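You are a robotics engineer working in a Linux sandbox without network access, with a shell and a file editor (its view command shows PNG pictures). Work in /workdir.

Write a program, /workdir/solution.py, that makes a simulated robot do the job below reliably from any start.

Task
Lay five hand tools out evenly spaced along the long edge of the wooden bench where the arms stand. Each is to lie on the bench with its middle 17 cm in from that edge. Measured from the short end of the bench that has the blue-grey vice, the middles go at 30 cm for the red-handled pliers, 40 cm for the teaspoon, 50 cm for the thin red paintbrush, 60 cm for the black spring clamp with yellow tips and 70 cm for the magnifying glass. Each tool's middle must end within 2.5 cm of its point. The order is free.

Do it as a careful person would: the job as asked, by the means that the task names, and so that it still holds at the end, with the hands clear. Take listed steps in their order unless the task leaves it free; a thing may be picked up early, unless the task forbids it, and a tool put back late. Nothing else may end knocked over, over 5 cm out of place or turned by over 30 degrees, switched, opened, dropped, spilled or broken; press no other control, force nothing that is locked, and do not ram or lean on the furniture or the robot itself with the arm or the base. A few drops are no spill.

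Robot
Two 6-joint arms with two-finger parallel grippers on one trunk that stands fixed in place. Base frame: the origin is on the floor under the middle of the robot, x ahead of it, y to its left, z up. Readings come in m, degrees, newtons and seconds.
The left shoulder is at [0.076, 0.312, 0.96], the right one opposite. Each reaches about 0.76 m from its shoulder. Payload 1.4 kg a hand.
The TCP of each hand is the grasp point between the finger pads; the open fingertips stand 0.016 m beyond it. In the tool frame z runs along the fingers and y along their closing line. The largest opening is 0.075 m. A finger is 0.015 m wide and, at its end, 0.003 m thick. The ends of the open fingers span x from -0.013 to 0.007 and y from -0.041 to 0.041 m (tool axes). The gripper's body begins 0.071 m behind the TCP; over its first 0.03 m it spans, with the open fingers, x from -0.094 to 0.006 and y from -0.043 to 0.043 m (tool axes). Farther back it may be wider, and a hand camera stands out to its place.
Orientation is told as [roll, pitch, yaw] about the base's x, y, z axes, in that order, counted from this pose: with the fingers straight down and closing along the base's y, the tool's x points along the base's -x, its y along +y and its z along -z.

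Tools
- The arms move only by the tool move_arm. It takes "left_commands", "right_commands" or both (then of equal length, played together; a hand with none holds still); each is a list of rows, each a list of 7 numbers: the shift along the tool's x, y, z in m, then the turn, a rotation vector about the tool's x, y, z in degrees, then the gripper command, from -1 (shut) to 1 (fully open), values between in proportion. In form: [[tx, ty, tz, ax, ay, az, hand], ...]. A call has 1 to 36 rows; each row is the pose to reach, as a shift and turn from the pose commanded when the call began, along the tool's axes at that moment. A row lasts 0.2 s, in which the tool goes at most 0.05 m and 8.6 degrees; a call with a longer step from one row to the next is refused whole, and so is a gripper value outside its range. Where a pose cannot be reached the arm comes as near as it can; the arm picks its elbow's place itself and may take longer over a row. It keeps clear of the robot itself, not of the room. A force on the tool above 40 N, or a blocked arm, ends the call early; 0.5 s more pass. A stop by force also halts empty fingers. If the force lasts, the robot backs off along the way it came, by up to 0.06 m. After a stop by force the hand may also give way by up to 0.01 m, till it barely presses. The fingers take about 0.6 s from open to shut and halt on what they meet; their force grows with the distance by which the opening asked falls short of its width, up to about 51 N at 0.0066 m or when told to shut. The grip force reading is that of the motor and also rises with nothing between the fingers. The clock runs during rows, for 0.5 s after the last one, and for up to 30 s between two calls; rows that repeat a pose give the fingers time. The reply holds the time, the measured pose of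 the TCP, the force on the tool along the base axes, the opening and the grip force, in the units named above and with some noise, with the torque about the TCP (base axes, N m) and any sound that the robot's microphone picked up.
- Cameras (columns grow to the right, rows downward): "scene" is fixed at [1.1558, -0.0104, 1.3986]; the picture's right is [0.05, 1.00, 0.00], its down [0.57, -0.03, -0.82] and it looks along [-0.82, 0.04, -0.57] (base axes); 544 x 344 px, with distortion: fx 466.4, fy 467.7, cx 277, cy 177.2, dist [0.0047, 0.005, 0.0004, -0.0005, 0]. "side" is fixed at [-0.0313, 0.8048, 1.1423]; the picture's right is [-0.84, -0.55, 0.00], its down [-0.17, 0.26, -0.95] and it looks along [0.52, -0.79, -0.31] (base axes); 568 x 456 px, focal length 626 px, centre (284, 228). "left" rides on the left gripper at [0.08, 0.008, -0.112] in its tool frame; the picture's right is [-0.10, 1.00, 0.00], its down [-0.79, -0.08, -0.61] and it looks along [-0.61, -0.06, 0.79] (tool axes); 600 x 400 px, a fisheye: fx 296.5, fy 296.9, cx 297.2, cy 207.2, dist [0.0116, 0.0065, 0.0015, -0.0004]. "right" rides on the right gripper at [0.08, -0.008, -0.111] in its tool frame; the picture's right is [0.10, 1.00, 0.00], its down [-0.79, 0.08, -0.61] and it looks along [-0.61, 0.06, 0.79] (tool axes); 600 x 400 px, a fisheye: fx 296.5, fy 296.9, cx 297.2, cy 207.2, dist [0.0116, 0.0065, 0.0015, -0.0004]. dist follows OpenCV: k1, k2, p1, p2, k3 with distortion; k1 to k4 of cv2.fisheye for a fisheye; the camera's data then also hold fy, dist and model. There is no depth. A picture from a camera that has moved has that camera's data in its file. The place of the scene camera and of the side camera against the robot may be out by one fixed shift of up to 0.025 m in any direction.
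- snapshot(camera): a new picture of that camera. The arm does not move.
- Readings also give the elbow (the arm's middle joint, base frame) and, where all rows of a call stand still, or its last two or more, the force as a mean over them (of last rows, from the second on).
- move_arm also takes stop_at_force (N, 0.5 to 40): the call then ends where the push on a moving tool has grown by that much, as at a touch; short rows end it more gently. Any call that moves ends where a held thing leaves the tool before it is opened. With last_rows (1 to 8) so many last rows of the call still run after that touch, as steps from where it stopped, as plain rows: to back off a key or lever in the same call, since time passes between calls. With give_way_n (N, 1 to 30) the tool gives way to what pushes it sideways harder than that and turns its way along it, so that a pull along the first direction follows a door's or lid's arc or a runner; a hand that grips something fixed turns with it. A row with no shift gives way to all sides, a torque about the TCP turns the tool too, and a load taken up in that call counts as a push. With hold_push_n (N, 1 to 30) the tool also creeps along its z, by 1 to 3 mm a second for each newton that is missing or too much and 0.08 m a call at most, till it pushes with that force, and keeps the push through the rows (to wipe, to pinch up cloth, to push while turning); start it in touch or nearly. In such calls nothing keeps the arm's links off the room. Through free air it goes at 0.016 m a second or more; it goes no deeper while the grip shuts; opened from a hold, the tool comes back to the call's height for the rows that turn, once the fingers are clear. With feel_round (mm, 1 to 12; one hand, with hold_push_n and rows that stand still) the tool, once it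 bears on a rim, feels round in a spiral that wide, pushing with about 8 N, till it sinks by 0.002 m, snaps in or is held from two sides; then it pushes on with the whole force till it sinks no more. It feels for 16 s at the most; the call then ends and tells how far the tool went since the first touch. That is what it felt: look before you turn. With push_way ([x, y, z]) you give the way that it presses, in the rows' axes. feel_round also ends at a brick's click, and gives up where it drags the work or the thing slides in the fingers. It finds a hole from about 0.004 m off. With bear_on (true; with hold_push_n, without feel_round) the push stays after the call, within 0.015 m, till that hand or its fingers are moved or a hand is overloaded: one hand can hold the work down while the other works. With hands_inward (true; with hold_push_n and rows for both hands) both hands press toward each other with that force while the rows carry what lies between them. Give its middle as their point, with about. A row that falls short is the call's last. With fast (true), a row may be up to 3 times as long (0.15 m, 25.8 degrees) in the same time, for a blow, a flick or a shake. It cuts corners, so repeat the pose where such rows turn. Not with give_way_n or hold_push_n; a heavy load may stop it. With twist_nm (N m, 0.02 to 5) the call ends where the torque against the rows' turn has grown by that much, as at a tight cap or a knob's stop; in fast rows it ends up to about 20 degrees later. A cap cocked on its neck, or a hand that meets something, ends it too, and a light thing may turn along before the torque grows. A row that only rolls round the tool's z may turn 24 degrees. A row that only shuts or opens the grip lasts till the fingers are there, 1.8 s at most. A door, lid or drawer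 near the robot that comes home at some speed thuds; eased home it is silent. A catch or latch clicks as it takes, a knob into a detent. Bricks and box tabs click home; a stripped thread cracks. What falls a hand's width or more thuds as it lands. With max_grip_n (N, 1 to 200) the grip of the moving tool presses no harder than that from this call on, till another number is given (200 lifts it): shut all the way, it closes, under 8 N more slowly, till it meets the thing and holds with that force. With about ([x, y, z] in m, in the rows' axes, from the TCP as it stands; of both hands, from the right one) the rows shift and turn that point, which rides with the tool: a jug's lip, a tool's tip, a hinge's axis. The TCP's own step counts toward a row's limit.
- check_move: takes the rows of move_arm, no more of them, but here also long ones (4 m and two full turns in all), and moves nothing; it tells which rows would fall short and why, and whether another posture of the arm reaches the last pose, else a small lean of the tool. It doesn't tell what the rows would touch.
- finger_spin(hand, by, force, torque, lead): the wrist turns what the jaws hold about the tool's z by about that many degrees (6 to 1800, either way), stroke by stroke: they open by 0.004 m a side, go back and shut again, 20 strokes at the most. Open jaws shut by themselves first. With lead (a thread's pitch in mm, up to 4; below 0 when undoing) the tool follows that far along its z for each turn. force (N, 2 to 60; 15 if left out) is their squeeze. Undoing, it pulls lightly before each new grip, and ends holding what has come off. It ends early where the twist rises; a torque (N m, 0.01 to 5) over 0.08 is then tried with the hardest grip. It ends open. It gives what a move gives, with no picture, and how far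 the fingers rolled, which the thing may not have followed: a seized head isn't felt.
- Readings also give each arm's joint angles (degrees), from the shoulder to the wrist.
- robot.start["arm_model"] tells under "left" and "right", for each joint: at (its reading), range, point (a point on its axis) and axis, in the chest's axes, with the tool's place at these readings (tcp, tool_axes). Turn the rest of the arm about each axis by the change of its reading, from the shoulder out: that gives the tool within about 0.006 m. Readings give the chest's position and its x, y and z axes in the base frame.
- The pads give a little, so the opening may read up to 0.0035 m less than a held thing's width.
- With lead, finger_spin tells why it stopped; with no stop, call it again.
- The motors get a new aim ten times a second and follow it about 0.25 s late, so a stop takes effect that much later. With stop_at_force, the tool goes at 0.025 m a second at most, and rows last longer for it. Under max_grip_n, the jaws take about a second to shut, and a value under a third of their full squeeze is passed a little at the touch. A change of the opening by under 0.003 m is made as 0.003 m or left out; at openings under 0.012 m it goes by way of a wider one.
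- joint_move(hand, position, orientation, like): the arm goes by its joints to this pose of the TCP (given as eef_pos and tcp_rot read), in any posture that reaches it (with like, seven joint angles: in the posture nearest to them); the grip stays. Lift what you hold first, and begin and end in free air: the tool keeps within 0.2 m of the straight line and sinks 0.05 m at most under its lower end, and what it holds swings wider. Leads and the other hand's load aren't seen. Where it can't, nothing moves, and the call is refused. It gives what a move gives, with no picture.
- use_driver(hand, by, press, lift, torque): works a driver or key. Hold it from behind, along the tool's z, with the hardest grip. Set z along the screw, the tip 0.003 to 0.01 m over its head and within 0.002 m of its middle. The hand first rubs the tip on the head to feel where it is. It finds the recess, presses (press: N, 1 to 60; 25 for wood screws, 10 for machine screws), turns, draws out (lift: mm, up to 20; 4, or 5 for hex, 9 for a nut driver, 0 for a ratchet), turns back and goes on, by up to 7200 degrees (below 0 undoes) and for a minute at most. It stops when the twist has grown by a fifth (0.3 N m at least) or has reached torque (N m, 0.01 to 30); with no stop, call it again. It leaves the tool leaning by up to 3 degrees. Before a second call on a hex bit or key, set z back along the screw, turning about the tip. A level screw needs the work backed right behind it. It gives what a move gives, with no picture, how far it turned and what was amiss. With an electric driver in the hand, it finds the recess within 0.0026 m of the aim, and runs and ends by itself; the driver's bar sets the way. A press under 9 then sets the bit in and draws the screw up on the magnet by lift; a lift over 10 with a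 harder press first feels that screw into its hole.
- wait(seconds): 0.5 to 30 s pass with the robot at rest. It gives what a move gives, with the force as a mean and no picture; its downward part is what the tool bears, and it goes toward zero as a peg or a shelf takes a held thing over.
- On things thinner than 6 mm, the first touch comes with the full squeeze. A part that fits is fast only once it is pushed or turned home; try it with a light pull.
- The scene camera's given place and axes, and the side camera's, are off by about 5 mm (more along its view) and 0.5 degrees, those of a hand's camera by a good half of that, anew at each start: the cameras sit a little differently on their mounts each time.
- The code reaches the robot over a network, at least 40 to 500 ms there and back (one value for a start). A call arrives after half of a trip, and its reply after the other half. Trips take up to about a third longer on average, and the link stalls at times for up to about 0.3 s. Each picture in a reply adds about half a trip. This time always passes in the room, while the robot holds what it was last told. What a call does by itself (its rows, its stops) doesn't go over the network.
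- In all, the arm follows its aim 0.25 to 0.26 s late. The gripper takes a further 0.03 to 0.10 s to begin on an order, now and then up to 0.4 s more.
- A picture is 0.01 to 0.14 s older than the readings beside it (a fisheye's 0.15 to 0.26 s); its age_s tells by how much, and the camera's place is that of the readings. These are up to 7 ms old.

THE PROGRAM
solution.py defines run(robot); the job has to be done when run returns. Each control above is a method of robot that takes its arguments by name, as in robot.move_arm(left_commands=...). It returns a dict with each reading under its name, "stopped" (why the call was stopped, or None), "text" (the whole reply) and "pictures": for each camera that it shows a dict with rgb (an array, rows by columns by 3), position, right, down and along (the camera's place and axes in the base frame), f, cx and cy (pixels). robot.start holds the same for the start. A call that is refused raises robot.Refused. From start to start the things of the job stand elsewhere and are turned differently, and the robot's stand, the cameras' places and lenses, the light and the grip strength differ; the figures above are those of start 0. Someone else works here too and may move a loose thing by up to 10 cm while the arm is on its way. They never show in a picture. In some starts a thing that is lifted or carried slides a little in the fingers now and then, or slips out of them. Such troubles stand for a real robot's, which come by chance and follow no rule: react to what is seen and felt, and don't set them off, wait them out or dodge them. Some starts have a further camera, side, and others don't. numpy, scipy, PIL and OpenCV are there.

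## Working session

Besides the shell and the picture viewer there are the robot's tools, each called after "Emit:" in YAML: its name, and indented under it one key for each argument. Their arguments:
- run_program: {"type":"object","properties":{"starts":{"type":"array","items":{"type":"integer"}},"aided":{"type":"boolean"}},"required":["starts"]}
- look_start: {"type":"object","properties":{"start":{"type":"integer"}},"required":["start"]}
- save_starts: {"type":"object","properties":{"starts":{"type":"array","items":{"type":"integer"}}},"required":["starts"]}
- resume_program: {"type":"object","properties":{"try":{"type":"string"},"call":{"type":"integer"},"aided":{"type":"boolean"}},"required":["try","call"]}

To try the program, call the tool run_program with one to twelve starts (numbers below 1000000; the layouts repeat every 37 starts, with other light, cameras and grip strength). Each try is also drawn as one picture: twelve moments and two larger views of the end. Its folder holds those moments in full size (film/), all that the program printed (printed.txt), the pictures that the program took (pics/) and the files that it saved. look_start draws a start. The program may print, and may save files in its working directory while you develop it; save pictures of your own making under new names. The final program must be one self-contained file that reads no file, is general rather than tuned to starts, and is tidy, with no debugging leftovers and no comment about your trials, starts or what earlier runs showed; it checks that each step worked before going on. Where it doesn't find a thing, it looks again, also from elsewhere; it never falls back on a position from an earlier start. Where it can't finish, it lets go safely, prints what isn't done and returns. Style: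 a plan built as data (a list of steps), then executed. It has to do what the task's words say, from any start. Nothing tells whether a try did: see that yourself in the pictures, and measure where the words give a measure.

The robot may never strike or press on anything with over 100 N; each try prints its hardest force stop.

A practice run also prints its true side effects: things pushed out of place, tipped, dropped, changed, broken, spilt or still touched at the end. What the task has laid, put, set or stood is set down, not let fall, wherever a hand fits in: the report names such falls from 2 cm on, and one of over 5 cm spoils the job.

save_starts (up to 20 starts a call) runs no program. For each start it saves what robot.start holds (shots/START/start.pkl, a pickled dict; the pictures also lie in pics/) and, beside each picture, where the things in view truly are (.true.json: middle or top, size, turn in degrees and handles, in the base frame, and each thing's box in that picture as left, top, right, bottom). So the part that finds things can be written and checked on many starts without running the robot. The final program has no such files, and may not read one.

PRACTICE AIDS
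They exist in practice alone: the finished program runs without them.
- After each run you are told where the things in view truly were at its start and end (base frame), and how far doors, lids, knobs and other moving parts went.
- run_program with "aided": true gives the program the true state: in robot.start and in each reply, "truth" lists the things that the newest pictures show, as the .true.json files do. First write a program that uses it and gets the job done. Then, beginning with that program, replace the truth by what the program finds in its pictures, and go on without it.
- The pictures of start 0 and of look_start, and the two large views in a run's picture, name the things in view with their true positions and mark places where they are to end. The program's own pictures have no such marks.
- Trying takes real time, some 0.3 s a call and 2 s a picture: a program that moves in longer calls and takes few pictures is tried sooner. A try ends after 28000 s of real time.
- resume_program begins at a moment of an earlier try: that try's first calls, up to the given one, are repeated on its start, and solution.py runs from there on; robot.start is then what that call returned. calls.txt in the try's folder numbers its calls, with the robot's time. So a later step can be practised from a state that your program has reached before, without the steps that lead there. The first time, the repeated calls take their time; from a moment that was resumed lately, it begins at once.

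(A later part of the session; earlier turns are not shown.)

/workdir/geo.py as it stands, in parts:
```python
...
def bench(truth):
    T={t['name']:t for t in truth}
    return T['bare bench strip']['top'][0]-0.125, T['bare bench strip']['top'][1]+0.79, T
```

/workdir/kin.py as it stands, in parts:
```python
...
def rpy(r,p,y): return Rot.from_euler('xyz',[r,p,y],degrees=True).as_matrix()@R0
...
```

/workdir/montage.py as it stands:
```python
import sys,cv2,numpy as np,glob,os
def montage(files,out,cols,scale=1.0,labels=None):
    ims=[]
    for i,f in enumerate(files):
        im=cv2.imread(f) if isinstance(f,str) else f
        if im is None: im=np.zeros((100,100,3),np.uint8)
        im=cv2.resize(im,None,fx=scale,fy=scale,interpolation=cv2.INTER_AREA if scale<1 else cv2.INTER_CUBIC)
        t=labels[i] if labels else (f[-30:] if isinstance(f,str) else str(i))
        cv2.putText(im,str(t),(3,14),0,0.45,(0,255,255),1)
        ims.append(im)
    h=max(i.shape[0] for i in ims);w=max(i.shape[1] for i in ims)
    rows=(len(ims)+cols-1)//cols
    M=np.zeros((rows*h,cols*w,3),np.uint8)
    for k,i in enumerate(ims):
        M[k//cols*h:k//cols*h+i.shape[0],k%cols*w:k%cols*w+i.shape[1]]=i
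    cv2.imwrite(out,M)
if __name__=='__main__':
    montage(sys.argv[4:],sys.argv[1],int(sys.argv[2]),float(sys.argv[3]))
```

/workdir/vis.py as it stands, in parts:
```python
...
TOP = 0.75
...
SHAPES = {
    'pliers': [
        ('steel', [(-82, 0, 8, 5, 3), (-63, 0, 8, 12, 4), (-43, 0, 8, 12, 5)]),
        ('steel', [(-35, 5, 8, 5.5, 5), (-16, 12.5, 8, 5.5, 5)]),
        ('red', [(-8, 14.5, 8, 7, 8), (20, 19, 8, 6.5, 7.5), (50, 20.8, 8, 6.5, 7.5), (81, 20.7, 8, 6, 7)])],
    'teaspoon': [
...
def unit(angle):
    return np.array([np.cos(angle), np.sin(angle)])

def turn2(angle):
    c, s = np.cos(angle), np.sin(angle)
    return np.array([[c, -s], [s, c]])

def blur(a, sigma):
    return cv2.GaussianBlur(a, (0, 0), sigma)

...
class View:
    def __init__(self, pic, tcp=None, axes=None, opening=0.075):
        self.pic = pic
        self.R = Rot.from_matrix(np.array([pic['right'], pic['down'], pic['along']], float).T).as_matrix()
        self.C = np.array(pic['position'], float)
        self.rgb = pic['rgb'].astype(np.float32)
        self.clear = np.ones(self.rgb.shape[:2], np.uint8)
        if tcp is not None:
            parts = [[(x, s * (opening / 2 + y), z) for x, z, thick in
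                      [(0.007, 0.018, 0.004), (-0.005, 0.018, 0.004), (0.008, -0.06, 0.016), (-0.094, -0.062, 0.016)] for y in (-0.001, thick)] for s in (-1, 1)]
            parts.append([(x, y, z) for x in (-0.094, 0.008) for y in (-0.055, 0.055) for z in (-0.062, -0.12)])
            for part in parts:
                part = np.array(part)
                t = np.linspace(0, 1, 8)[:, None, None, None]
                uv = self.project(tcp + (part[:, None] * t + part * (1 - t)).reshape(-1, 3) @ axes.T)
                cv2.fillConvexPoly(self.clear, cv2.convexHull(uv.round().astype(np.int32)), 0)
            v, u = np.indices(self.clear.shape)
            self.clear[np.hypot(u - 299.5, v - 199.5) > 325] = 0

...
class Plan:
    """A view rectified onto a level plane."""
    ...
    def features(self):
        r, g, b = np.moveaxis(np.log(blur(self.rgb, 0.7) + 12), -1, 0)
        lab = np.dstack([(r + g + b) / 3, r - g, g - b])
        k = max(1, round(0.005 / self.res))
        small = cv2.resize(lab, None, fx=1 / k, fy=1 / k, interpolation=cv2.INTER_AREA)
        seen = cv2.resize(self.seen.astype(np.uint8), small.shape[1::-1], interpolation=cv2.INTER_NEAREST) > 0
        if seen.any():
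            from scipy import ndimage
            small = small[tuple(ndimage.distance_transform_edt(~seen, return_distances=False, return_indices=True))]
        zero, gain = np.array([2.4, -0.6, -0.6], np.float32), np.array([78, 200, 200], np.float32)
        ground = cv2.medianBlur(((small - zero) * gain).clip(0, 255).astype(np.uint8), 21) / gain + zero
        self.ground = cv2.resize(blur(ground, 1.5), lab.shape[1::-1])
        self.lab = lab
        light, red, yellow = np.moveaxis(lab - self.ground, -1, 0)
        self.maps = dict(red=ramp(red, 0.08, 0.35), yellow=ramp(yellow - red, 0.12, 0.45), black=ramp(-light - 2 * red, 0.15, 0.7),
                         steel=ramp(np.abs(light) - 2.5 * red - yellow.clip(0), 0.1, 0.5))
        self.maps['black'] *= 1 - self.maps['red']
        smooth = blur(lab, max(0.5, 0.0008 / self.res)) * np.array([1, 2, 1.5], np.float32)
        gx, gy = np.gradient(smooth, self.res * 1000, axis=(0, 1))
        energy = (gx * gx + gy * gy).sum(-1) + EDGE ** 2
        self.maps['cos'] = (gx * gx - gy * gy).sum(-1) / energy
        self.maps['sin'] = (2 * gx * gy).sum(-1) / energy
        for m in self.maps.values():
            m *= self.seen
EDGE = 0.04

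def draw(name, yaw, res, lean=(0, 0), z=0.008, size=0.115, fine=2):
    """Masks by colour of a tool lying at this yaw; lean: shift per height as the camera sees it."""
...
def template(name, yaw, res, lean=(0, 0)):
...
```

View /workdir/v/a.png

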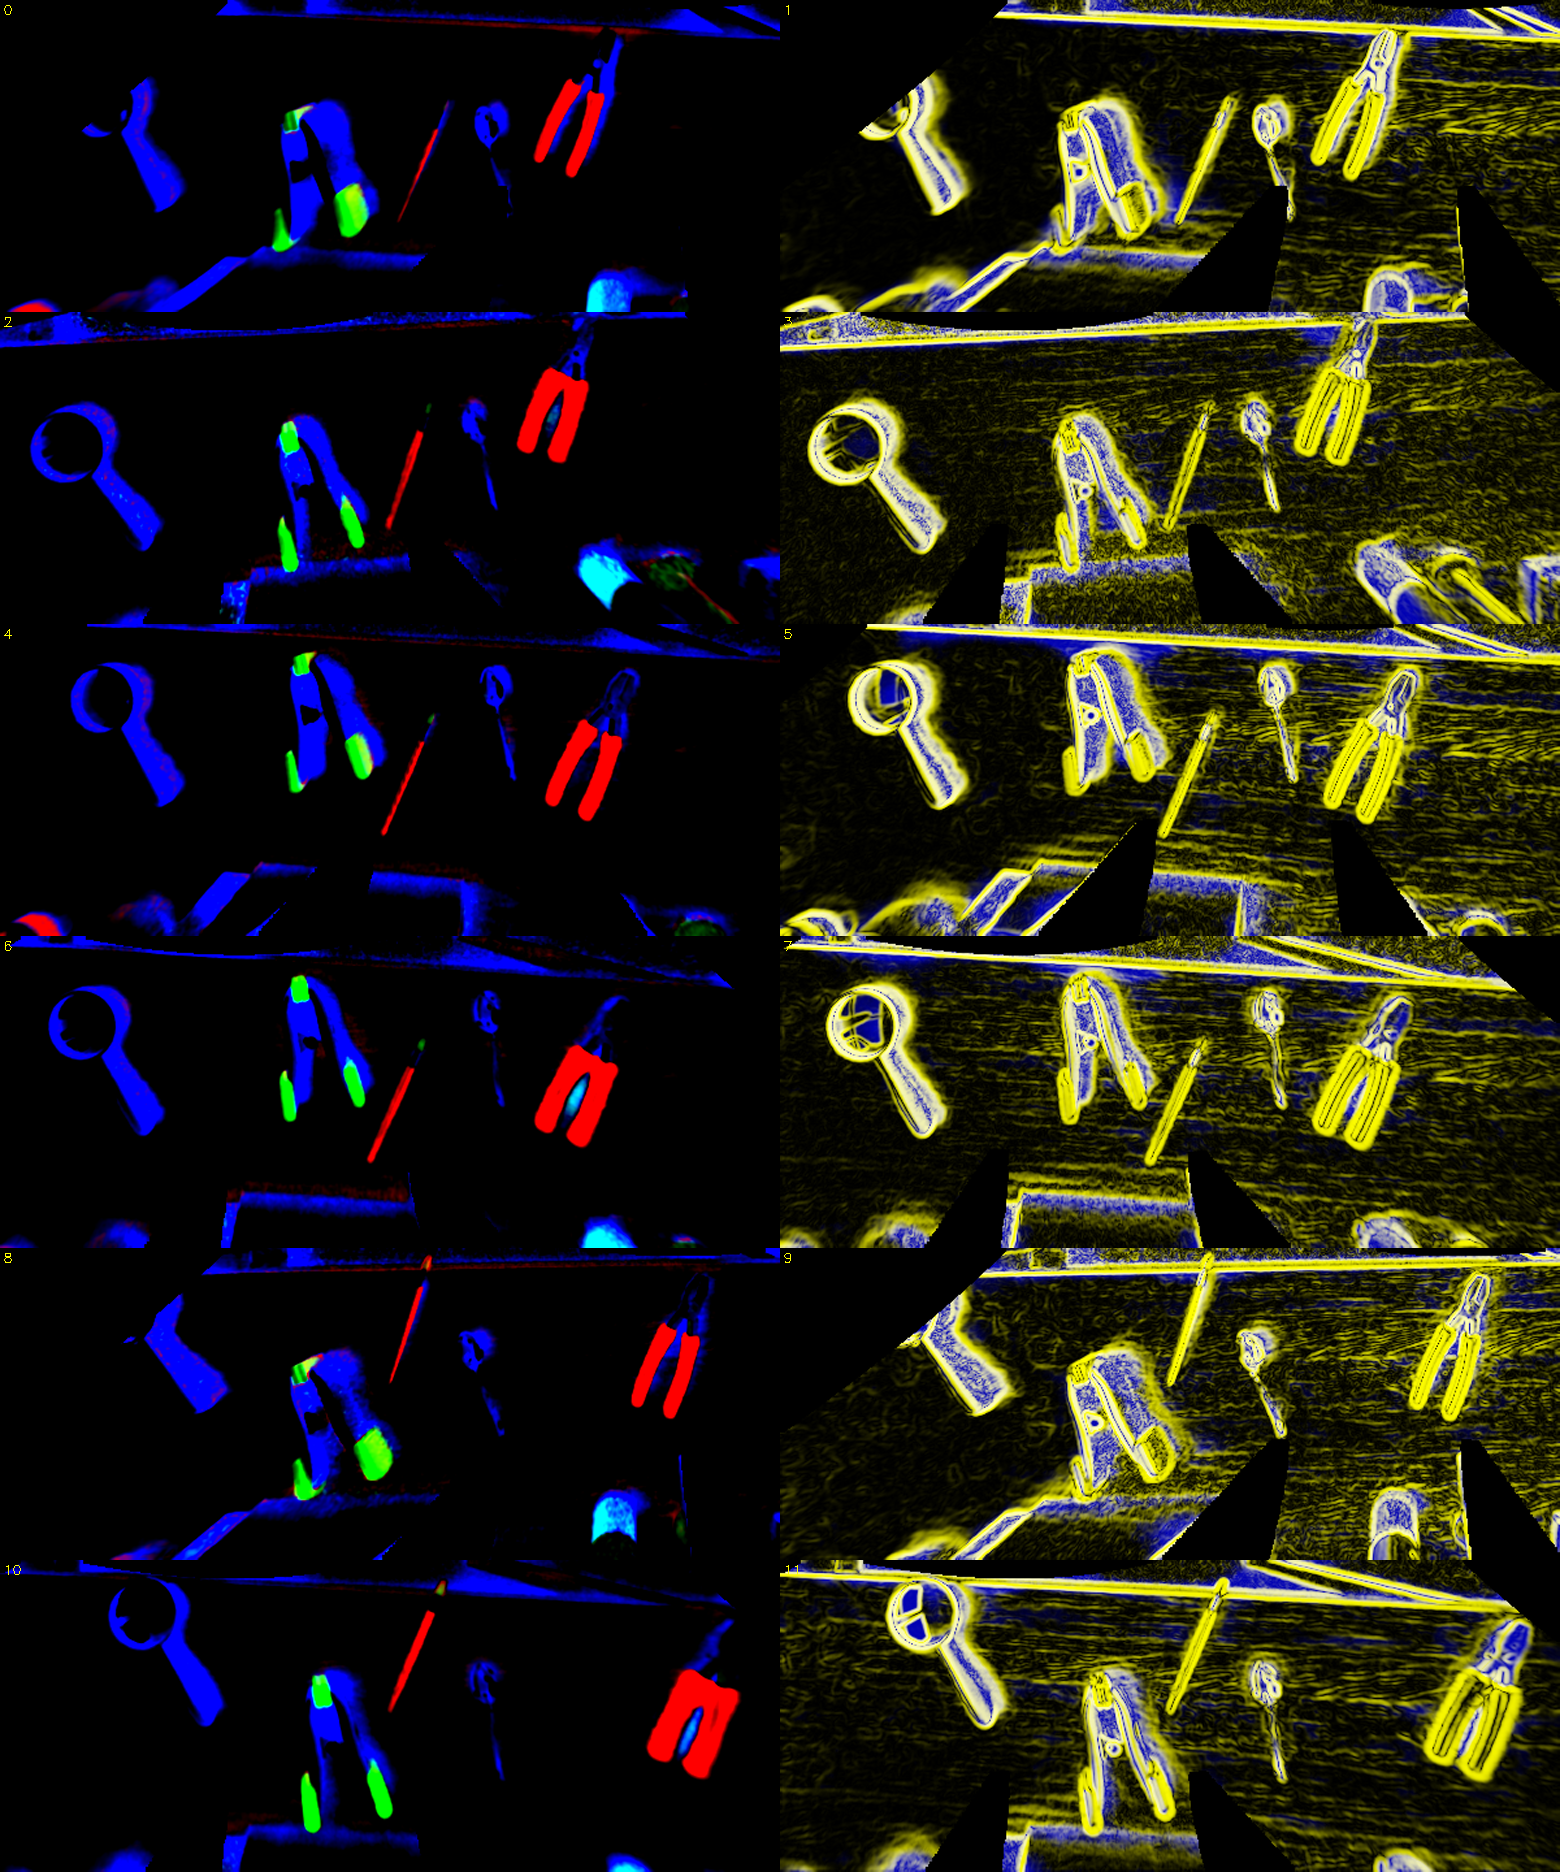

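View /workdir/v/b.png

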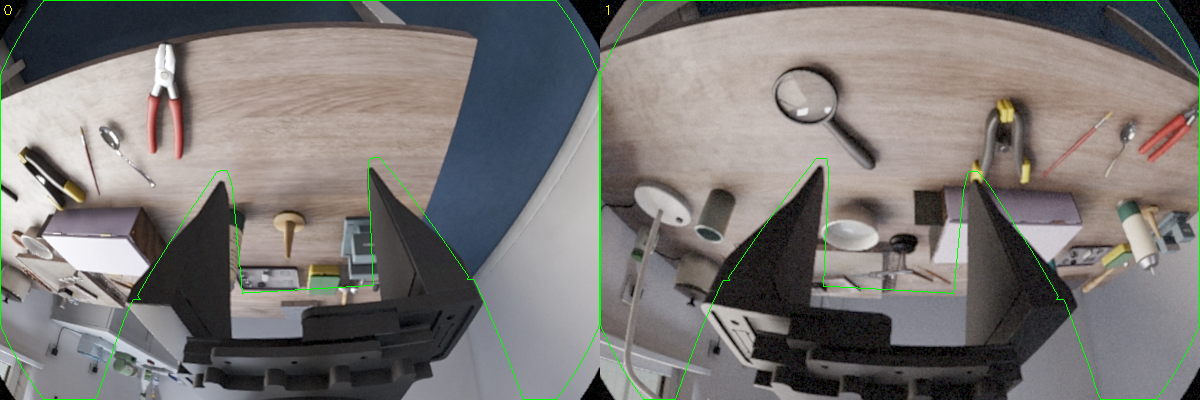

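```bash
cd /workdir; python3 - <<'E'
s=open('vis.py').read()
s=s.replace("(0.008, -0.06, 0.016), (-0.094, -0.062, 0.016)]","(0.012, -0.055, 0.02), (-0.094, -0.066, 0.016)]")
s=s.replace("energy = (gx * gx + gy * gy).sum(-1) + EDGE ** 2","energy = (gx * gx + gy * gy).sum(-1)\n        k = 2 * round(0.0025 / self.res) + 1\n        energy = blur(cv2.dilate(energy, np.ones((k, k))), 1) + EDGE ** 2")
s=s.replace("EDGE = 0.04","EDGE = 0.035")
s+='''
from scipy import fft, ndimage
from functools import lru_cache

def search(plan, name, yaws, lean=(0, 0), count=4):
    """The best few (x, y, yaw) of a tool in a plan."""
    h, w = plan.seen.shape
    n = int(0.115 / plan.res)
    shape = [fft.next_fast_len(k + n + 1, True) for k in (h, w)]
    shape = [max(k, 2 * n + 2) for k in shape]
    spectra = {c: fft.rfft2(m, shape) for c, m in plan.maps.items()}
    best, best_yaw = np.full((h, w), -1.0), np.zeros((h, w))
    for yaw in yaws:
        kernels, _ = template(name, yaw, plan.res, lean)
        total = sum(spectra[c] * fft.rfft2(k[::-1, ::-1], shape) for c, k in kernels.items())
        score = fft.irfft2(total, shape)[n:n + h, n:n + w]
        best_yaw[score > best] = yaw
        best = np.maximum(best, score)
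    peaks = np.argwhere(best >= ndimage.maximum_filter(best, int(0.02 / plan.res)))
    peaks = sorted(map(tuple, peaks), key=lambda p: -best[p])[:count]
    return [(np.array([*(plan.lo + np.array(p) * plan.res), best_yaw[p]]), best[p]) for p in peaks]

def refine(view, name, pose, res=0.001, z=TOP + 0.008):
    pose = np.array(pose, float)
    plan = Plan(view, pose[:2] - 0.13, pose[:2] + 0.13, res, z)
    lean = (pose[:2] - view.C[:2]) / (view.C[2] - z)
    kernels, body = template(name, pose[2], res, lean)
    n = body.shape[0] // 2
    samples = []
    for c, k in kernels.items():
        at = np.argwhere(np.abs(k) > 0.03 * np.abs(k).max())
        samples.append((plan.maps[c], (at - n) * res, k[tuple(at.T)]))
    def sample(m, at, x):
        uv = ((at @ turn2(x[2]).T + pose[:2] + x[:2] - plan.lo) / res).astype(np.float32)
        return cv2.remap(m, uv[None, :, 1], uv[None, :, 0], cv2.INTER_LINEAR)[0]
    def score(x):
        return sum(float(sample(m, at, x) @ k) for m, at, k in samples)
    x = np.zeros(3)
    best = score(x)
    u = unit(pose[2])
    moves = [np.array([*(a * u + b * np.array([-u[1], u[0]])), t / 0.06]) for a, b, t in
             [(1, 0, 0), (0, 1, 0), (0, 0, 1), (0, .5, .5), (0, .5, -.5)]]
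    moves += [-m for m in moves]
    for step in (0.004, 0.002, 0.001, 0.0005, 0.00025):
        for _ in range(4):
            tries = [(score(x + step * m), i) for i, m in enumerate(moves)]
            s, i = max(tries)
            if s <= best:
                break
            best, x = s, x + step * moves[i]
    seen = sample(plan.seen.astype(np.float32), (np.argwhere(body > 0.5) - n) * res, x).mean()
    return pose + x, best, seen
'''
open('vis.py','w').write(s)
E
cat > data.py <<'E'
from vis import *
from kin import rpy
import pickle
from geo import bench
NAMES={'pliers':'pliers','teaspoon':'teaspoon','paintbrush':'flux brush','clamp':'spring clamp','magnifier':'magnifying glass'}
OFF={'pliers':0.0078,'clamp':-0.0212}
def true_pose(T,n):
    t=T[NAMES[n]];yaw=np.radians((t['yaw']+360)%360-180)
    return np.array([*(np.array(t['centre'][:2])-OFF.get(n,0)*unit(yaw+np.pi/2)),yaw])
def mk(e):
    s=e['side'];r=e['r']
    if e['cam'] in('left','right'): return View(e['pic'],np.array(r[s+'_eef_pos']),rpy(*r[s+'_tcp_rot']),r[s+'_gripper_width'])
    return View(e['pic'])
def overlay(view,poses,lo,hi,res=0.001):
    P=Plan(view,lo,hi,res);im=(255*(P.rgb.clip(0,255)/255)**0.7).astype(np.uint8)[...,::-1].copy()
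    for n,p in poses:
        lean=(p[:2]-view.C[:2])/(view.C[2]-P.z)
        body=sum(draw(n,p[2],res,lean).values());k=body.shape[0]//2
        c,_=cv2.findContours((body>0.5).astype(np.uint8),cv2.RETR_LIST,cv2.CHAIN_APPROX_NONE)
        o=np.round((p[:2]-P.lo)/res-k).astype(int)
        cv2.drawContours(im,c,-1,(0,255,0),1,offset=(int(o[1]),int(o[0])))
    return im
E
cat > t1.py <<'E'
from data import *
import time
from montage import montage
np.set_printoptions(precision=3,suppress=True,linewidth=170)
ims=[]
for s in (0,1,3,5,8,9):
    L=pickle.load(open(f'runs/003_start{s}/log.pkl','rb'))
    xe,ye,T=bench(L[0]['r']['truth'])
    E=[e for e in L[1:] if e['tag']=='survey']
    for e in (E[2],E[4]):
        v=mk(e);t0=time.time()
        P=Plan(v,(xe-0.03,v.C[1]-0.35),(xe+0.35,v.C[1]+0.35),0.002)
        out=[];txt=''
        for n in SHAPES:
            tp=true_pose(T,n)
            c=search(P,n,np.radians(np.arange(0,360,6)),lean=(0.5,0),count=3)
            r=[(refine(v,n,p),sc) for p,sc in c]
            r.sort(key=lambda a:-a[0][1])
            txt+=f'\n   {n:10s} dy={tp[1]-v.C[1]:.2f} '+' | '.join('%s %.2f %.2f v%.1f'%('OK' if np.linalg.norm(a[0][:2]-tp[:2])<0.04 and np.cos(a[0][2]-tp[2])>0.9 else '--',sc,a[1],a[2]) for a,sc in r)
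            out.append((n,r[0][0][0]))
        print(s,e['cam'],'%.1fs'%(time.time()-t0),txt)
        ims.append(overlay(v,out,(xe-0.03,v.C[1]-0.35),(xe+0.33,v.C[1]+0.35),0.00125))
montage(ims,'v/a.png',3,1)
E
python3 t1.py
```

```text
0 left 2.0s 
   pliers     dy=0.08 OK 0.55 0.62 v1.0 | -- 0.42 0.40 v1.0 | -- 0.24 0.23 v1.0
   teaspoon   dy=-0.15 -- 0.36 0.32 v0.8 | -- 0.33 0.29 v1.0 | -- 0.34 0.26 v1.0
   paintbrush dy=-0.23 OK 0.52 0.46 v1.0 | -- 0.47 0.40 v1.0 | -- 0.36 0.36 v1.0
   clamp      dy=-0.33 OK 0.15 0.27 v1.0 | -- 0.17 0.19 v1.0 | -- 0.16 0.16 v1.0
   magnifier  dy=-0.52 -- 0.18 0.17 v0.4 | -- 0.17 0.17 v1.0 | -- 0.16 0.15 v1.0
0 right 1.9s 
   pliers     dy=0.44 -- 0.23 0.17 v1.0 | -- 0.21 0.17 v1.0 | -- 0.21 0.16 v1.0
   teaspoon   dy=0.22 -- 0.38 0.39 v1.0 | -- 0.39 0.37 v1.0 | -- 0.38 0.35 v1.0
   paintbrush dy=0.13 OK 0.62 0.70 v1.0 | -- 0.22 0.23 v1.0 | -- 0.22 0.23 v1.0
   clamp      dy=0.04 OK 0.26 0.26 v1.0 | -- 0.20 0.21 v1.0 | -- 0.19 0.18 v1.0
   magnifier  dy=-0.15 OK 0.43 0.44 v1.0 | -- 0.28 0.28 v0.9 | -- 0.26 0.25 v0.7
1 left 1.9s 
   pliers     dy=-0.04 OK 0.63 0.66 v1.0 | -- 0.42 0.40 v1.0 | OK 0.26 0.24 v1.0
   teaspoon   dy=-0.14 -- 0.39 0.35 v1.0 | -- 0.37 0.32 v1.0 | -- 0.37 0.28 v1.0
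   paintbrush dy=-0.22 OK 0.39 0.39 v1.0 | -- 0.37 0.39 v1.0 | -- 0.38 0.38 v1.0
   clamp      dy=-0.35 -- 0.19 0.20 v1.0 | -- 0.16 0.16 v1.0 | -- 0.15 0.14 v0.9
   magnifier  dy=-0.58 -- 0.23 0.22 v0.7 | -- 0.22 0.21 v1.0 | -- 0.21 0.19 v1.0
1 right 1.9s 
   pliers     dy=0.33 OK 0.42 0.59 v1.0 | -- 0.37 0.43 v1.0 | -- 0.20 0.26 v1.0
   teaspoon   dy=0.23 OK 0.45 0.45 v1.0 | -- 0.43 0.37 v1.0 | -- 0.36 0.32 v1.0
   paintbrush dy=0.14 OK 0.53 0.57 v1.0 | -- 0.29 0.29 v1.0 | -- 0.29 0.28 v1.0
   clamp      dy=0.02 OK 0.31 0.29 v1.0 | OK 0.27 0.29 v1.0 | -- 0.22 0.23 v1.0
   magnifier  dy=-0.22 OK 0.46 0.43 v1.0 | -- 0.26 0.23 v1.0 | -- 0.26 0.22 v1.0
3 left 1.9s 
   pliers     dy=0.01 OK 0.66 0.66 v1.0 | -- 0.42 0.40 v1.0 | -- 0.26 0.23 v1.0
   teaspoon   dy=-0.11 OK 0.41 0.41 v1.0 | -- 0.37 0.36 v1.0 | -- 0.32 0.26 v0.9
   paintbrush dy=-0.23 OK 0.45 0.46 v1.0 | -- 0.37 0.38 v1.0 | -- 0.38 0.37 v1.0
   clamp      dy=-0.34 -- 0.14 0.18 v1.0 | -- 0.15 0.13 v1.0 | -- 0.13 0.13 v1.0
   magnifier  dy=-0.54 -- 0.14 0.20 v0.8 | -- 0.14 0.20 v0.8 | -- 0.15 0.13 v1.0
3 right 2.0s 
   pliers     dy=0.37 -- 0.19 0.14 v1.0 | -- 0.19 0.13 v1.0 | -- 0.19 0.13 v1.0
   teaspoon   dy=0.25 OK 0.43 0.44 v1.0 | -- 0.37 0.36 v1.0 | -- 0.38 0.34 v1.0
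   paintbrush dy=0.13 OK 0.47 0.60 v1.0 | -- 0.42 0.46 v1.0 | -- 0.24 0.25 v1.0
   clamp      dy=0.02 OK 0.33 0.33 v1.0 | -- 0.22 0.22 v1.0 | -- 0.20 0.19 v1.0
   magnifier  dy=-0.18 OK 0.51 0.49 v1.0 | -- 0.29 0.28 v0.9 | -- 0.29 0.26 v1.0
5 left 2.0s 
   pliers     dy=-0.02 OK 0.60 0.65 v1.0 | -- 0.43 0.40 v1.0 | -- 0.27 0.25 v1.0
   teaspoon   dy=-0.12 -- 0.39 0.39 v1.0 | -- 0.36 0.34 v1.0 | -- 0.34 0.32 v1.0
   paintbrush dy=-0.25 OK 0.36 0.41 v1.0 | -- 0.35 0.36 v1.0 | -- 0.35 0.35 v1.0
   clamp      dy=-0.34 -- 0.20 0.20 v1.0 | -- 0.19 0.16 v1.0 | -- 0.15 0.15 v1.0
   magnifier  dy=-0.53 -- 0.17 0.18 v1.0 | -- 0.17 0.14 v0.5 | -- 0.17 0.13 v0.6
5 right 2.0s 
   pliers     dy=0.20 OK 0.46 0.55 v0.9 | -- 0.35 0.37 v0.8 | -- 0.22 0.25 v1.0
   teaspoon   dy=0.10 OK 0.39 0.42 v1.0 | -- 0.40 0.32 v1.0 | -- 0.38 0.26 v1.0
   paintbrush dy=-0.03 OK 0.56 0.59 v1.0 | -- 0.48 0.50 v1.0 | -- 0.32 0.33 v1.0
   clamp      dy=-0.12 OK 0.27 0.27 v1.0 | -- 0.19 0.23 v1.0 | -- 0.18 0.20 v1.0
   magnifier  dy=-0.31 OK 0.29 0.36 v1.0 | -- 0.24 0.25 v1.0 | -- 0.24 0.25 v1.0
8 left 2.1s 
   pliers     dy=-0.11 OK 0.65 0.63 v1.0 | -- 0.40 0.40 v0.9 | -- 0.25 0.24 v1.0
   teaspoon   dy=-0.12 -- 0.35 0.33 v1.0 | -- 0.38 0.32 v0.9 | -- 0.34 0.19 v1.0
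   paintbrush dy=-0.26 OK 0.47 0.47 v1.0 | -- 0.41 0.40 v1.0 | -- 0.40 0.39 v1.0
   clamp      dy=-0.34 -- 0.18 0.19 v1.0 | -- 0.14 0.16 v1.0 | -- 0.14 0.13 v0.8
   magnifier  dy=-0.57 -- 0.18 0.17 v0.6 | -- 0.18 0.15 v0.5 | -- 0.18 0.15 v0.6
8 right 2.0s 
   pliers     dy=0.11 OK 0.54 0.61 v1.0 | -- 0.39 0.39 v1.0 | OK 0.23 0.23 v1.0
   teaspoon   dy=0.10 OK 0.43 0.47 v1.0 | OK 0.43 0.46 v1.0 | -- 0.42 0.34 v1.0
   paintbrush dy=-0.04 OK 0.53 0.57 v0.9 | -- 0.33 0.34 v1.0 | -- 0.31 0.32 v1.0
   clamp      dy=-0.12 OK 0.27 0.27 v1.0 | -- 0.20 0.23 v1.0 | -- 0.20 0.19 v1.0
   magnifier  dy=-0.35 OK 0.27 0.47 v1.0 | -- 0.24 0.24 v1.0 | -- 0.23 0.23 v1.0
9 left 2.0s 
   pliers     dy=-0.02 OK 0.65 0.65 v1.0 | -- 0.41 0.38 v1.0 | OK 0.25 0.24 v1.0
   teaspoon   dy=-0.13 -- 0.42 0.40 v1.0 | -- 0.38 0.38 v1.0 | -- 0.38 0.37 v1.0
   paintbrush dy=-0.24 OK 0.43 0.44 v1.0 | -- 0.37 0.37 v1.0 | -- 0.36 0.36 v1.0
   clamp      dy=-0.34 -- 0.18 0.23 v1.0 | -- 0.15 0.18 v1.0 | -- 0.15 0.15 v1.0
   magnifier  dy=-0.58 -- 0.20 0.18 v1.0 | -- 0.20 0.17 v0.6 | -- 0.20 0.16 v0.6
9 right 2.1s 
   pliers     dy=0.34 OK 0.35 0.62 v1.0 | OK 0.32 0.56 v1.0 | -- 0.27 0.41 v1.0
   teaspoon   dy=0.23 OK 0.40 0.39 v1.0 | -- 0.40 0.34 v1.0 | -- 0.38 0.32 v1.0
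   paintbrush dy=0.13 OK 0.63 0.64 v1.0 | -- 0.31 0.31 v1.0 | -- 0.32 0.28 v1.0
   clamp      dy=0.02 OK 0.33 0.33 v1.0 | -- 0.25 0.24 v1.0 | -- 0.19 0.19 v1.0
   magnifier  dy=-0.21 OK 0.46 0.50 v1.0 | -- 0.28 0.29 v0.9 | -- 0.27 0.28 v1.0
```

View /workdir/v/a.png

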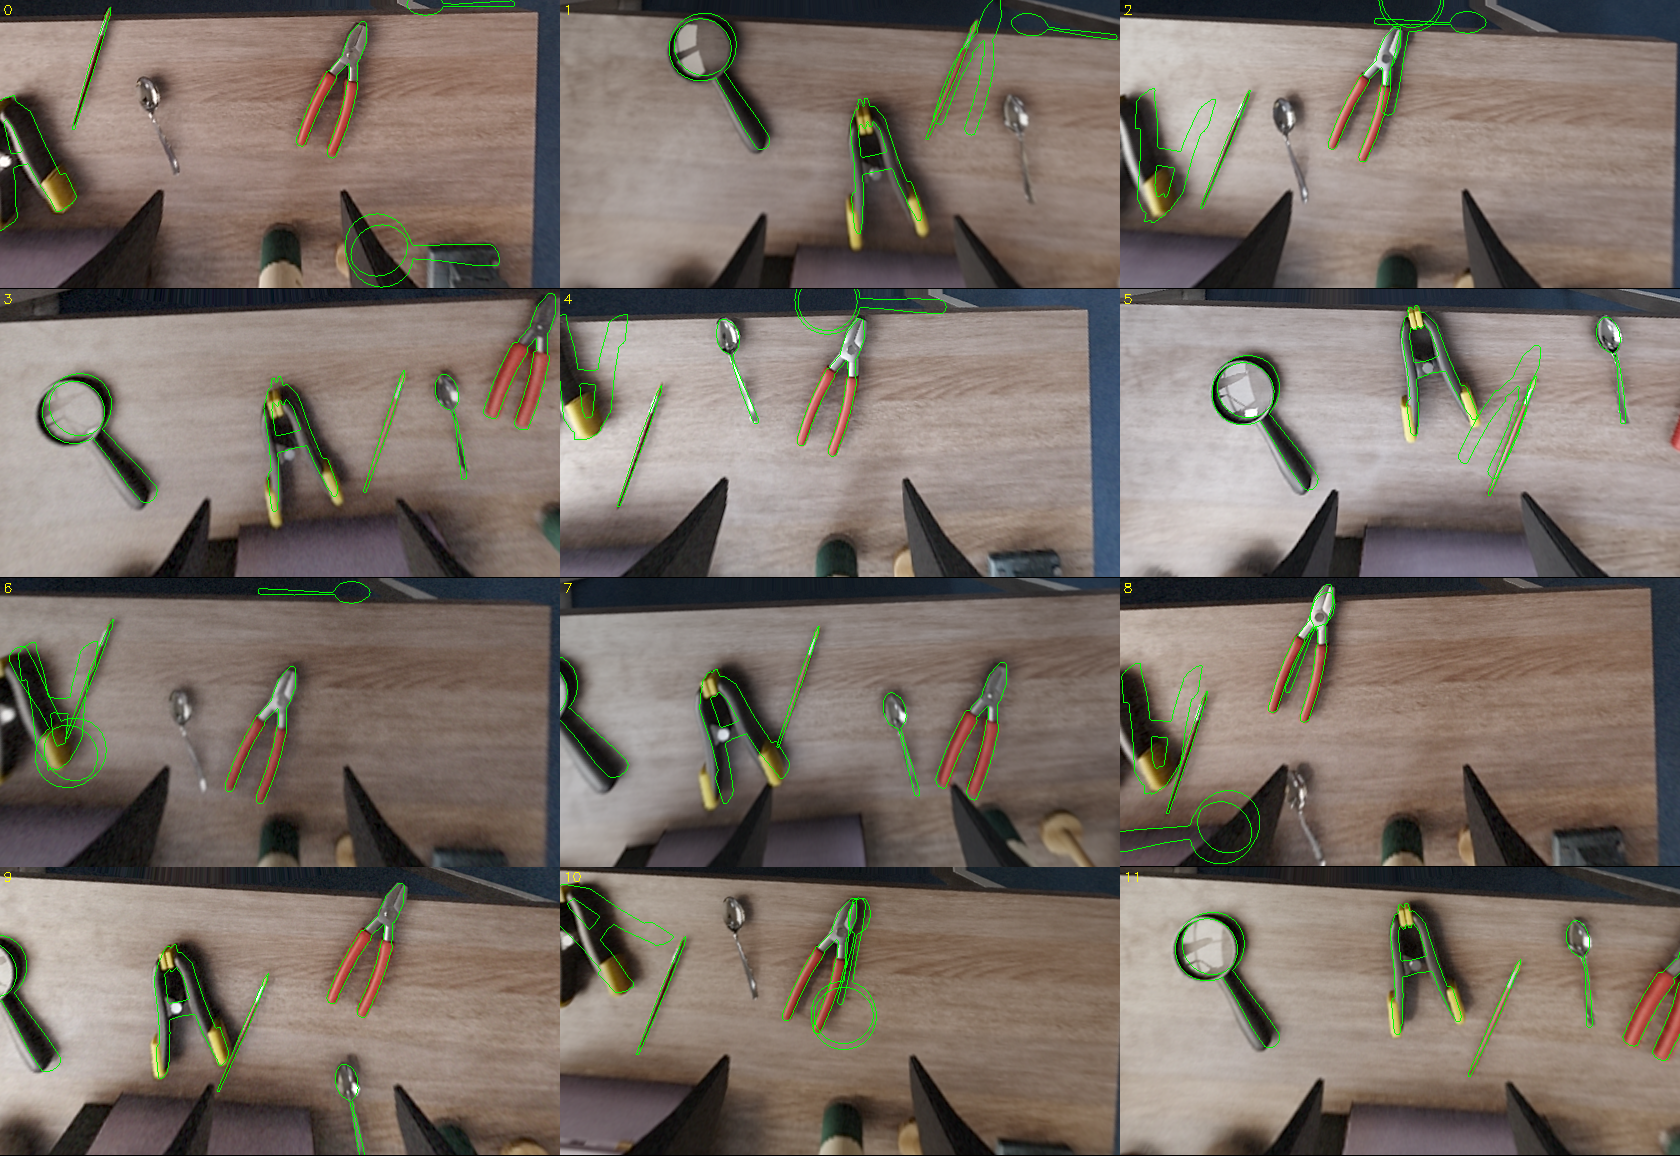

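```bash
cd /workdir; cat >> data.py <<'E'
def near(v,n,tp,span=0.04,turn=12):
    P=Plan(v,tp[:2]-0.11-span,tp[:2]+0.11+span,0.002)
    lean=(tp[:2]-v.C[:2])/(v.C[2]-P.z)
    c=search(P,n,tp[2]+np.radians(np.arange(-turn,turn+1,3)),lean=lean,count=6)
    c=[p for p,s in c if np.linalg.norm(p[:2]-tp[:2])<span*1.3][:2]
    if not c: return None
    return max((refine(v,n,p) for p in c),key=lambda a:a[1])
E
python3 - <<'E'
from data import *
from montage import montage
ims=[];lab=[]
for s in (1,3,5,9):
    L=pickle.load(open(f'runs/003_start{s}/log.pkl','rb'))
    xe,ye,T=bench(L[0]['r']['truth'])
    S=[e for e in L[1:] if e['tag']=='survey']
    for n,e in [('clamp',S[4]),('clamp',[e for e in L[1:] if e['tag']=='spring clamp'][1]),('magnifier',S[-2]),('teaspoon',[e for e in L[1:] if e['tag']=='teaspoon'][1])]:
        v=mk(e);p,sc,vis=near(v,n,true_pose(T,n))
        ims.append(overlay(v,[(n,p)],p[:2]-[0.11,0.1],p[:2]+[0.11,0.1],0.0005));lab.append('%.2f %.2f'%(sc,vis))
montage(ims,'v/a.png',4,1,lab)
E
```

```text
(no output)
```

View /workdir/v/a.png

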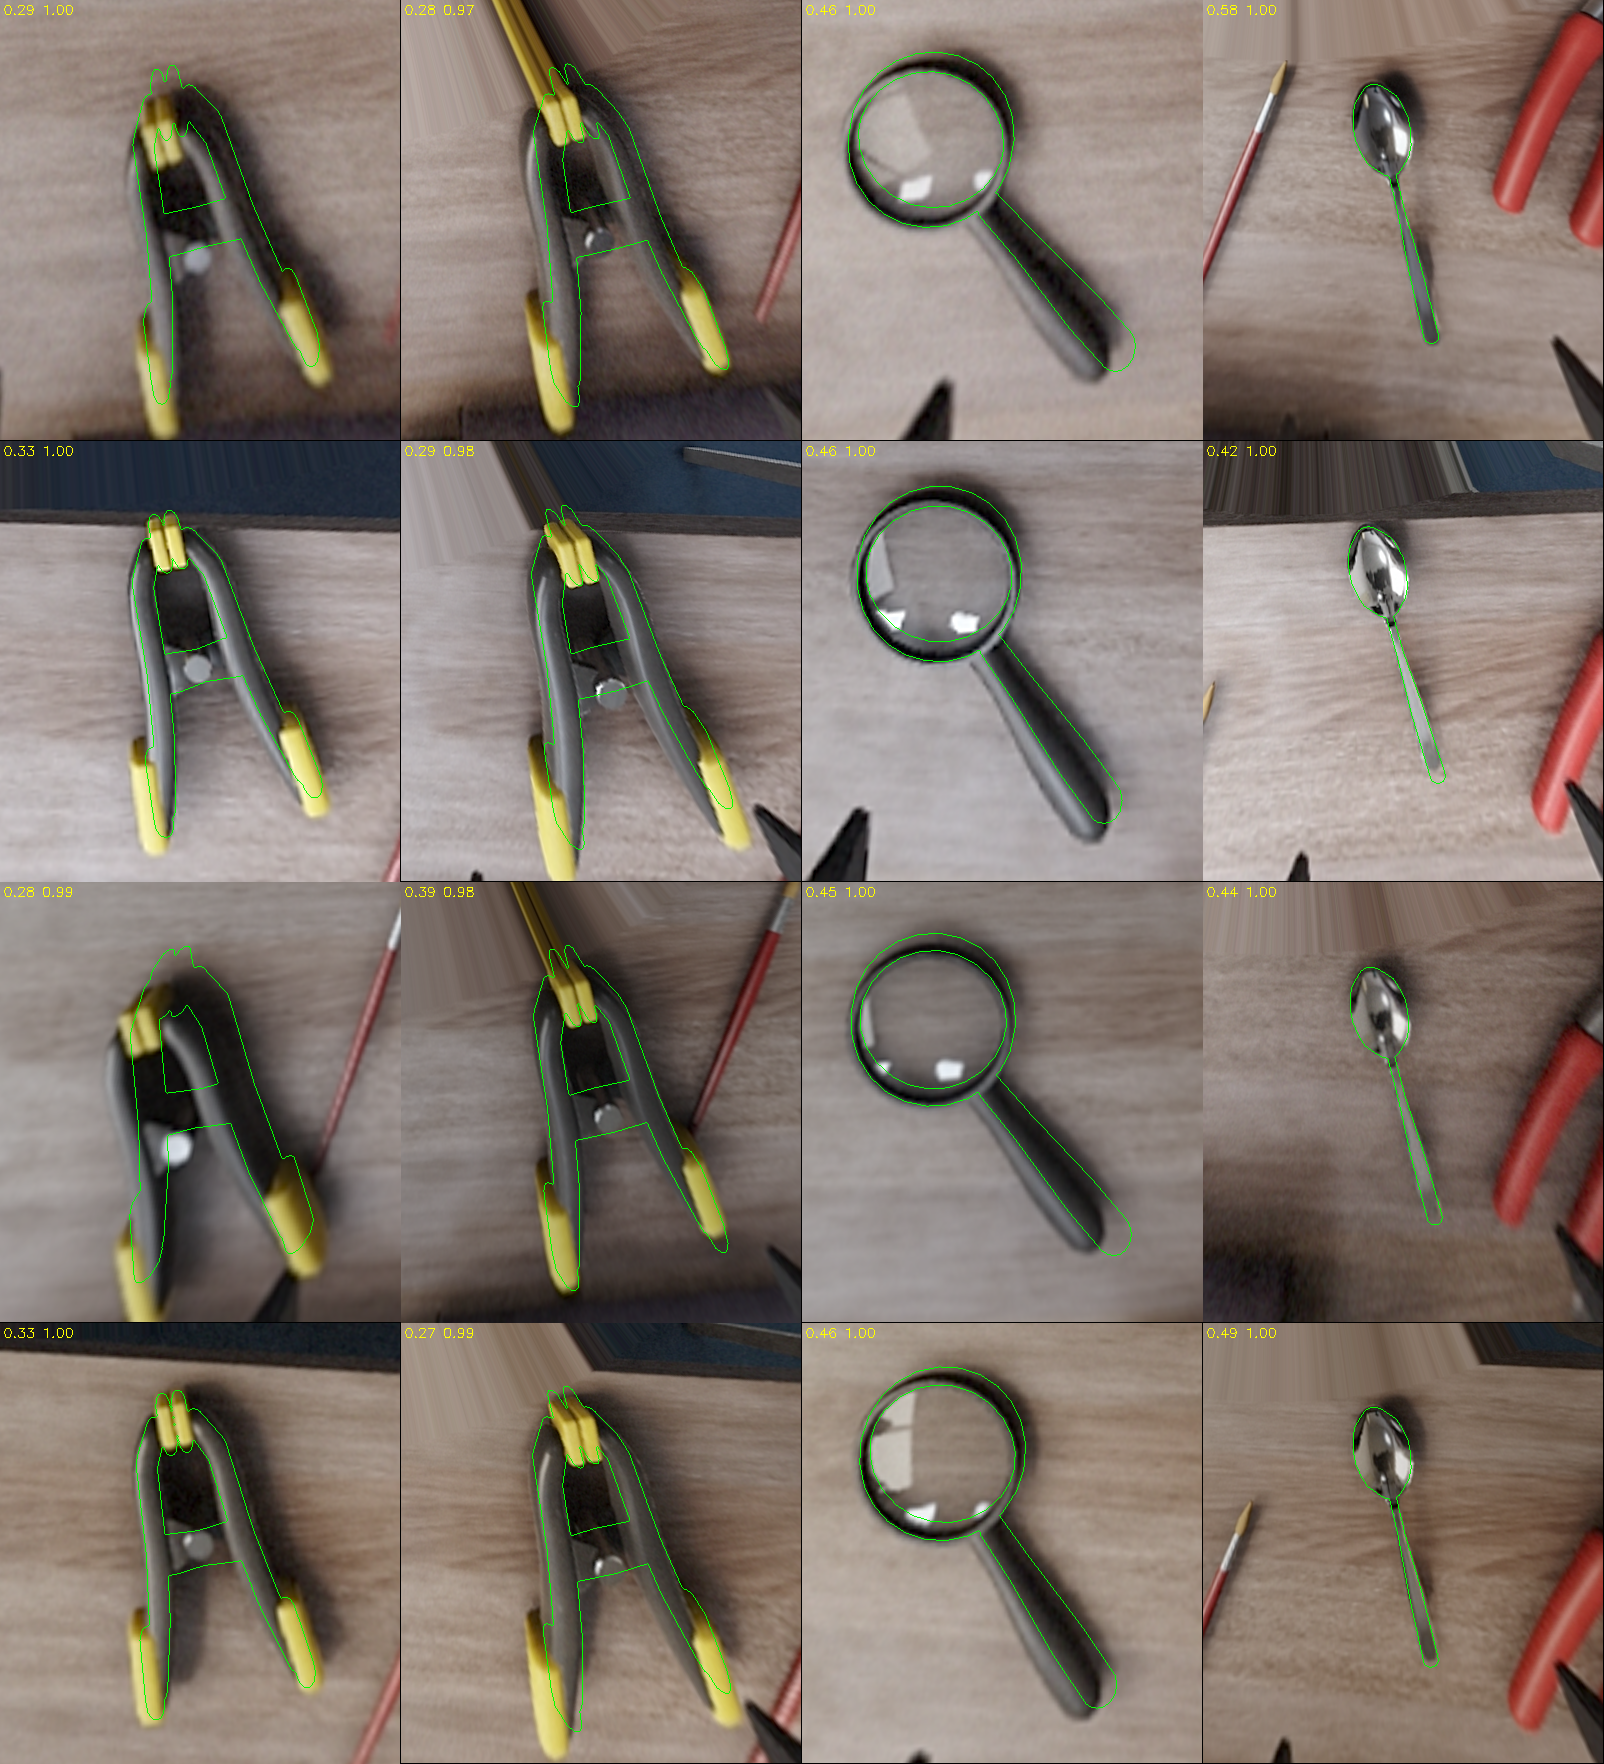

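```bash
cd /workdir; cat > gt.py <<'E'
# offline ground truth of camera poses (development only)
from data import *
from scipy.optimize import least_squares
def rays(v,P): 
    d=(P-v.C)@v.R; return d/np.linalg.norm(d,axis=-1,keepdims=True)
def hit(R,C,d,z):
    w=d@R.T; return C[:2]+w[:,:2]*((z-C[2])/w[:,2])[:,None]
def edge_points(v,xe,ye):
    out=[]
    P=Plan(v,(xe-0.06,ye-1.3),(xe+0.45,ye+0.07),0.001,TOP)
    red=P.rgb[...,0]; ok=P.seen&(P.slope<1.9)
    for ax,sign,c in((0,1,xe),(1,-1,ye)):
        g=cv2.GaussianBlur(red,(0,0),sigmaX=4 if ax==0 else 1,sigmaY=1 if ax==0 else 4)
        g=np.gradient(g,axis=ax)*sign*ok
        g=g if ax==0 else g.T
        k=int((c-P.lo[ax])*1000);g=g[max(0,k-50):k+50,::10]
        i=g.argmax(0);j=np.arange(g.shape[1]);good=g.max(0)>4
        a=(i+max(0,k-50))[good]*0.001+P.lo[ax];b=j[good]*0.01+P.lo[1-ax]
        best=None
        if len(a)>=8:
            for s in np.tan(np.radians(np.arange(-8,8.1,0.25))):
                r=a-s*b;m=np.abs(r[:,None]-r)<0.0015;n=m.sum(1)
                if best is None or n.max()>best.sum(): best=m[n.argmax()]
        if best is None or best.sum()<10: out.append(np.zeros((0,3)));continue
        p=np.c_[a[best],b[best]] if ax==0 else np.c_[b[best],a[best]]
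        out.append(rays(v,np.c_[p,np.full(len(p),TOP)]))
    return out
def grain(P):
    d=np.abs(P.lab-P.ground)
    odd=(d[...,0]>0.28)|(d[...,1]>0.10)|(d[...,2]>0.10)|~P.seen|(P.ground[...,1]<0.0)|(P.ground[...,2]<-0.06)
    m=cv2.erode((~odd).astype(np.float32),np.ones((9,9)))
    l=P.lab[...,0]*m
    h=(blur(l,1.0)/(blur(m,1.0)+1e-3)-blur(l,5)/(blur(m,5)+1e-3))*m
    return np.clip(h,-0.06,0.06),m
def match(a,ma,b,mb,span=6,ph=40,pw=60):
    out=[]
    for i in range(span,a.shape[0]-ph-span,ph*2//3):
        for j in range(span,a.shape[1]-pw-span,pw*2//3):
            m=ma[i:i+ph,j:j+pw]*mb[i:i+ph,j:j+pw]
            if m.mean()<0.6: continue
            s=cv2.matchTemplate(b[i-span:i+ph+span,j-span:j+pw+span],a[i:i+ph,j:j+pw],cv2.TM_CCORR_NORMED)
            k,l=np.unravel_index(s.argmax(),s.shape)
            if s[k,l]<0.35 or min(k,l)<1 or max(k,l)>=2*span: continue
            q=s[k-1:k+2,l-1:l+2].astype(float)
            g=np.array([q[2,1]-q[0,1],q[1,2]-q[1,0]])/2
            c=(q[2,2]+q[0,0]-q[0,2]-q[2,0])/4
            H=-np.array([[q[2,1]+q[0,1]-2*q[1,1],c],[c,q[1,2]+q[1,0]-2*q[1,1]]])
            if np.linalg.eigvalsh(H)[0]<1e-3: continue
            d=np.array([k-span,l-span])+np.clip(np.linalg.solve(H,g),-1,1)
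            cov=np.linalg.inv(H)*(1.05-s[k,l])*0.08+np.eye(2)*0.15
            out.append((np.array([i+ph/2,j+pw/2]),d,np.linalg.cholesky(np.linalg.inv(cov)).T,s[k,l]))
    return out
def solve(v,pts,edges,xe,ye,tex=None,sig=(0.012,0.08)):
    R0,C0=v.R0,v.C0
    def pose(x): return Rot.from_rotvec(x[:3]).as_matrix()@R0,C0+x[3:]
    def f(x):
        R,C=pose(x);r=[x[3:]/sig[0],x[:3]/sig[1]]
        for d,P,s in pts: r.append(((hit(R,C,d,P[:,2])-P[:,:2])/s).ravel())
        if len(edges[0]): r.append((hit(R,C,edges[0],TOP)[:,0]-xe)/0.003)
        if len(edges[1]): r.append((hit(R,C,edges[1],TOP)[:,1]-ye)/0.003)
        if tex: r.append(np.einsum('nij,nj->ni',tex[2],(hit(R,C,tex[0],TOP)-tex[1])*1000).ravel())
        return np.concatenate(r)
    x0=np.r_[Rot.from_matrix(v.R@R0.T).as_rotvec(),v.C-C0]
    r=least_squares(f,x0,loss='cauchy' if tex else 'soft_l1',f_scale=1.5,x_scale=0.01)
    v.R,v.C=pose(r.x);v.x=r.x
    return np.sqrt(np.mean(r.fun**2))
def init(e,xe,ye,T):
    v=mk(e);v.R0,v.C0=v.R.copy(),v.C.copy();v.xe,v.ye,v.T,v.e=xe,ye,T,e
    for it in range(2):
        v.edges=edge_points(v,xe,ye);v.pts=[]
        for n in SHAPES:
            tp=true_pose(T,n)
            if np.linalg.norm(tp[:2]-v.C[:2])/(v.C[2]-TOP)>1.9: continue
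            r=near(v,n,tp,0.035 if it==0 else 0.015)
            if r is None or r[2]<0.7 or r[1]<{'clamp':0.24}.get(n,0.33): continue
            ends=lambda p:np.array([[*(p[:2]+s*unit(p[2])),TOP+0.008] for s in(-0.05,0.05)])
            v.pts.append((rays(v,ends(r[0])),ends(tp),0.008 if n in('clamp','magnifier') else 0.002))
        v.rms=solve(v,v.pts,v.edges,xe,ye,sig=(0.007,0.08) if e['cam'] in('left','right') else (0.015,0.01))
    return v
LO=np.array([-0.005,-1.2]);HI=np.array([0.42,0.005])
def vgrain(v):
    o=np.array([v.xe,v.ye]);P=Plan(v,o+LO,o+HI-1e-6,0.001,TOP);h,m=grain(P)
    m=m*(P.slope<2.2);m[:8]=0;m[:,-8:]=0
    d=(v.C[2]-TOP)*(1+P.slope**2)/v.pic['f']*1000
    return h*m,m,(m/np.maximum(d,1)**2).astype(np.float32)
def totex(v,M,Mm,span=6,own=None):
    h,m,w=vgrain(v);ms=match(h,m,M,Mm,span)
    if len(ms)<4: return 0,0
    o=np.array([v.xe,v.ye])+LO
    a=np.array([o+q[0]*0.001 for q in ms]);b=a+np.array([q[1] for q in ms])*0.001
    rms=solve(v,v.pts,v.edges,v.xe,v.ye,(rays(v,np.c_[a,np.full(len(a),TOP)]),b,np.array([q[2] for q in ms])),sig=(0.015,0.08))
    return len(ms),rms
E
cat > t2.py <<'E'
from gt import *
np.set_printoptions(precision=1,suppress=True,linewidth=170)
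V=[]
for s in (0,1,3,5,8,9):
    L=pickle.load(open(f'runs/003_start{s}/log.pkl','rb'))
    xe,ye,T=bench(L[0]['r']['truth'])
    for e in L[1:]:
        if e['cam']=='side': continue
        v=init(e,xe,ye,T);v.s=s;V.append(v)
for it in range(4):
    S=W=0
    for v in V:
        if it==0 and v.e['tag']!='survey': continue
        if it>0 and v.n<8: continue
        h,m,w=vgrain(v);S=S+h*w;W=W+w
    M=(S/(W+1e-6)).astype(np.float32);Mm=(W>0.05).astype(np.float32)
    for v in V: v.n,v.rms=totex(v,M,Mm,8 if it<2 else 4)
    print(it,np.mean([v.n for v in V]),np.mean([v.rms for v in V]),flush=True)
cv2.imwrite('v/a.png',cv2.resize(np.clip(128+M*3000,0,255).astype(np.uint8),None,fx=1.4,fy=1.4))
pickle.dump((M,Mm),open('master.pkl','wb'))
pickle.dump([(v.s,v.e,v.R,v.C,v.n,v.rms,v.xe,v.ye,v.T) for v in V],open('gt003.pkl','wb'))
E
time python3 t2.py
```

```text
0 106.99090909090908 0.7382209941842204
1 116.85454545454546 0.4691422740667739
2 117.41818181818182 0.3980793668612089
3 117.98181818181818 0.3879972431349066
real	3m58.379s
user	3m49.683s
sys	0m14.157s
```

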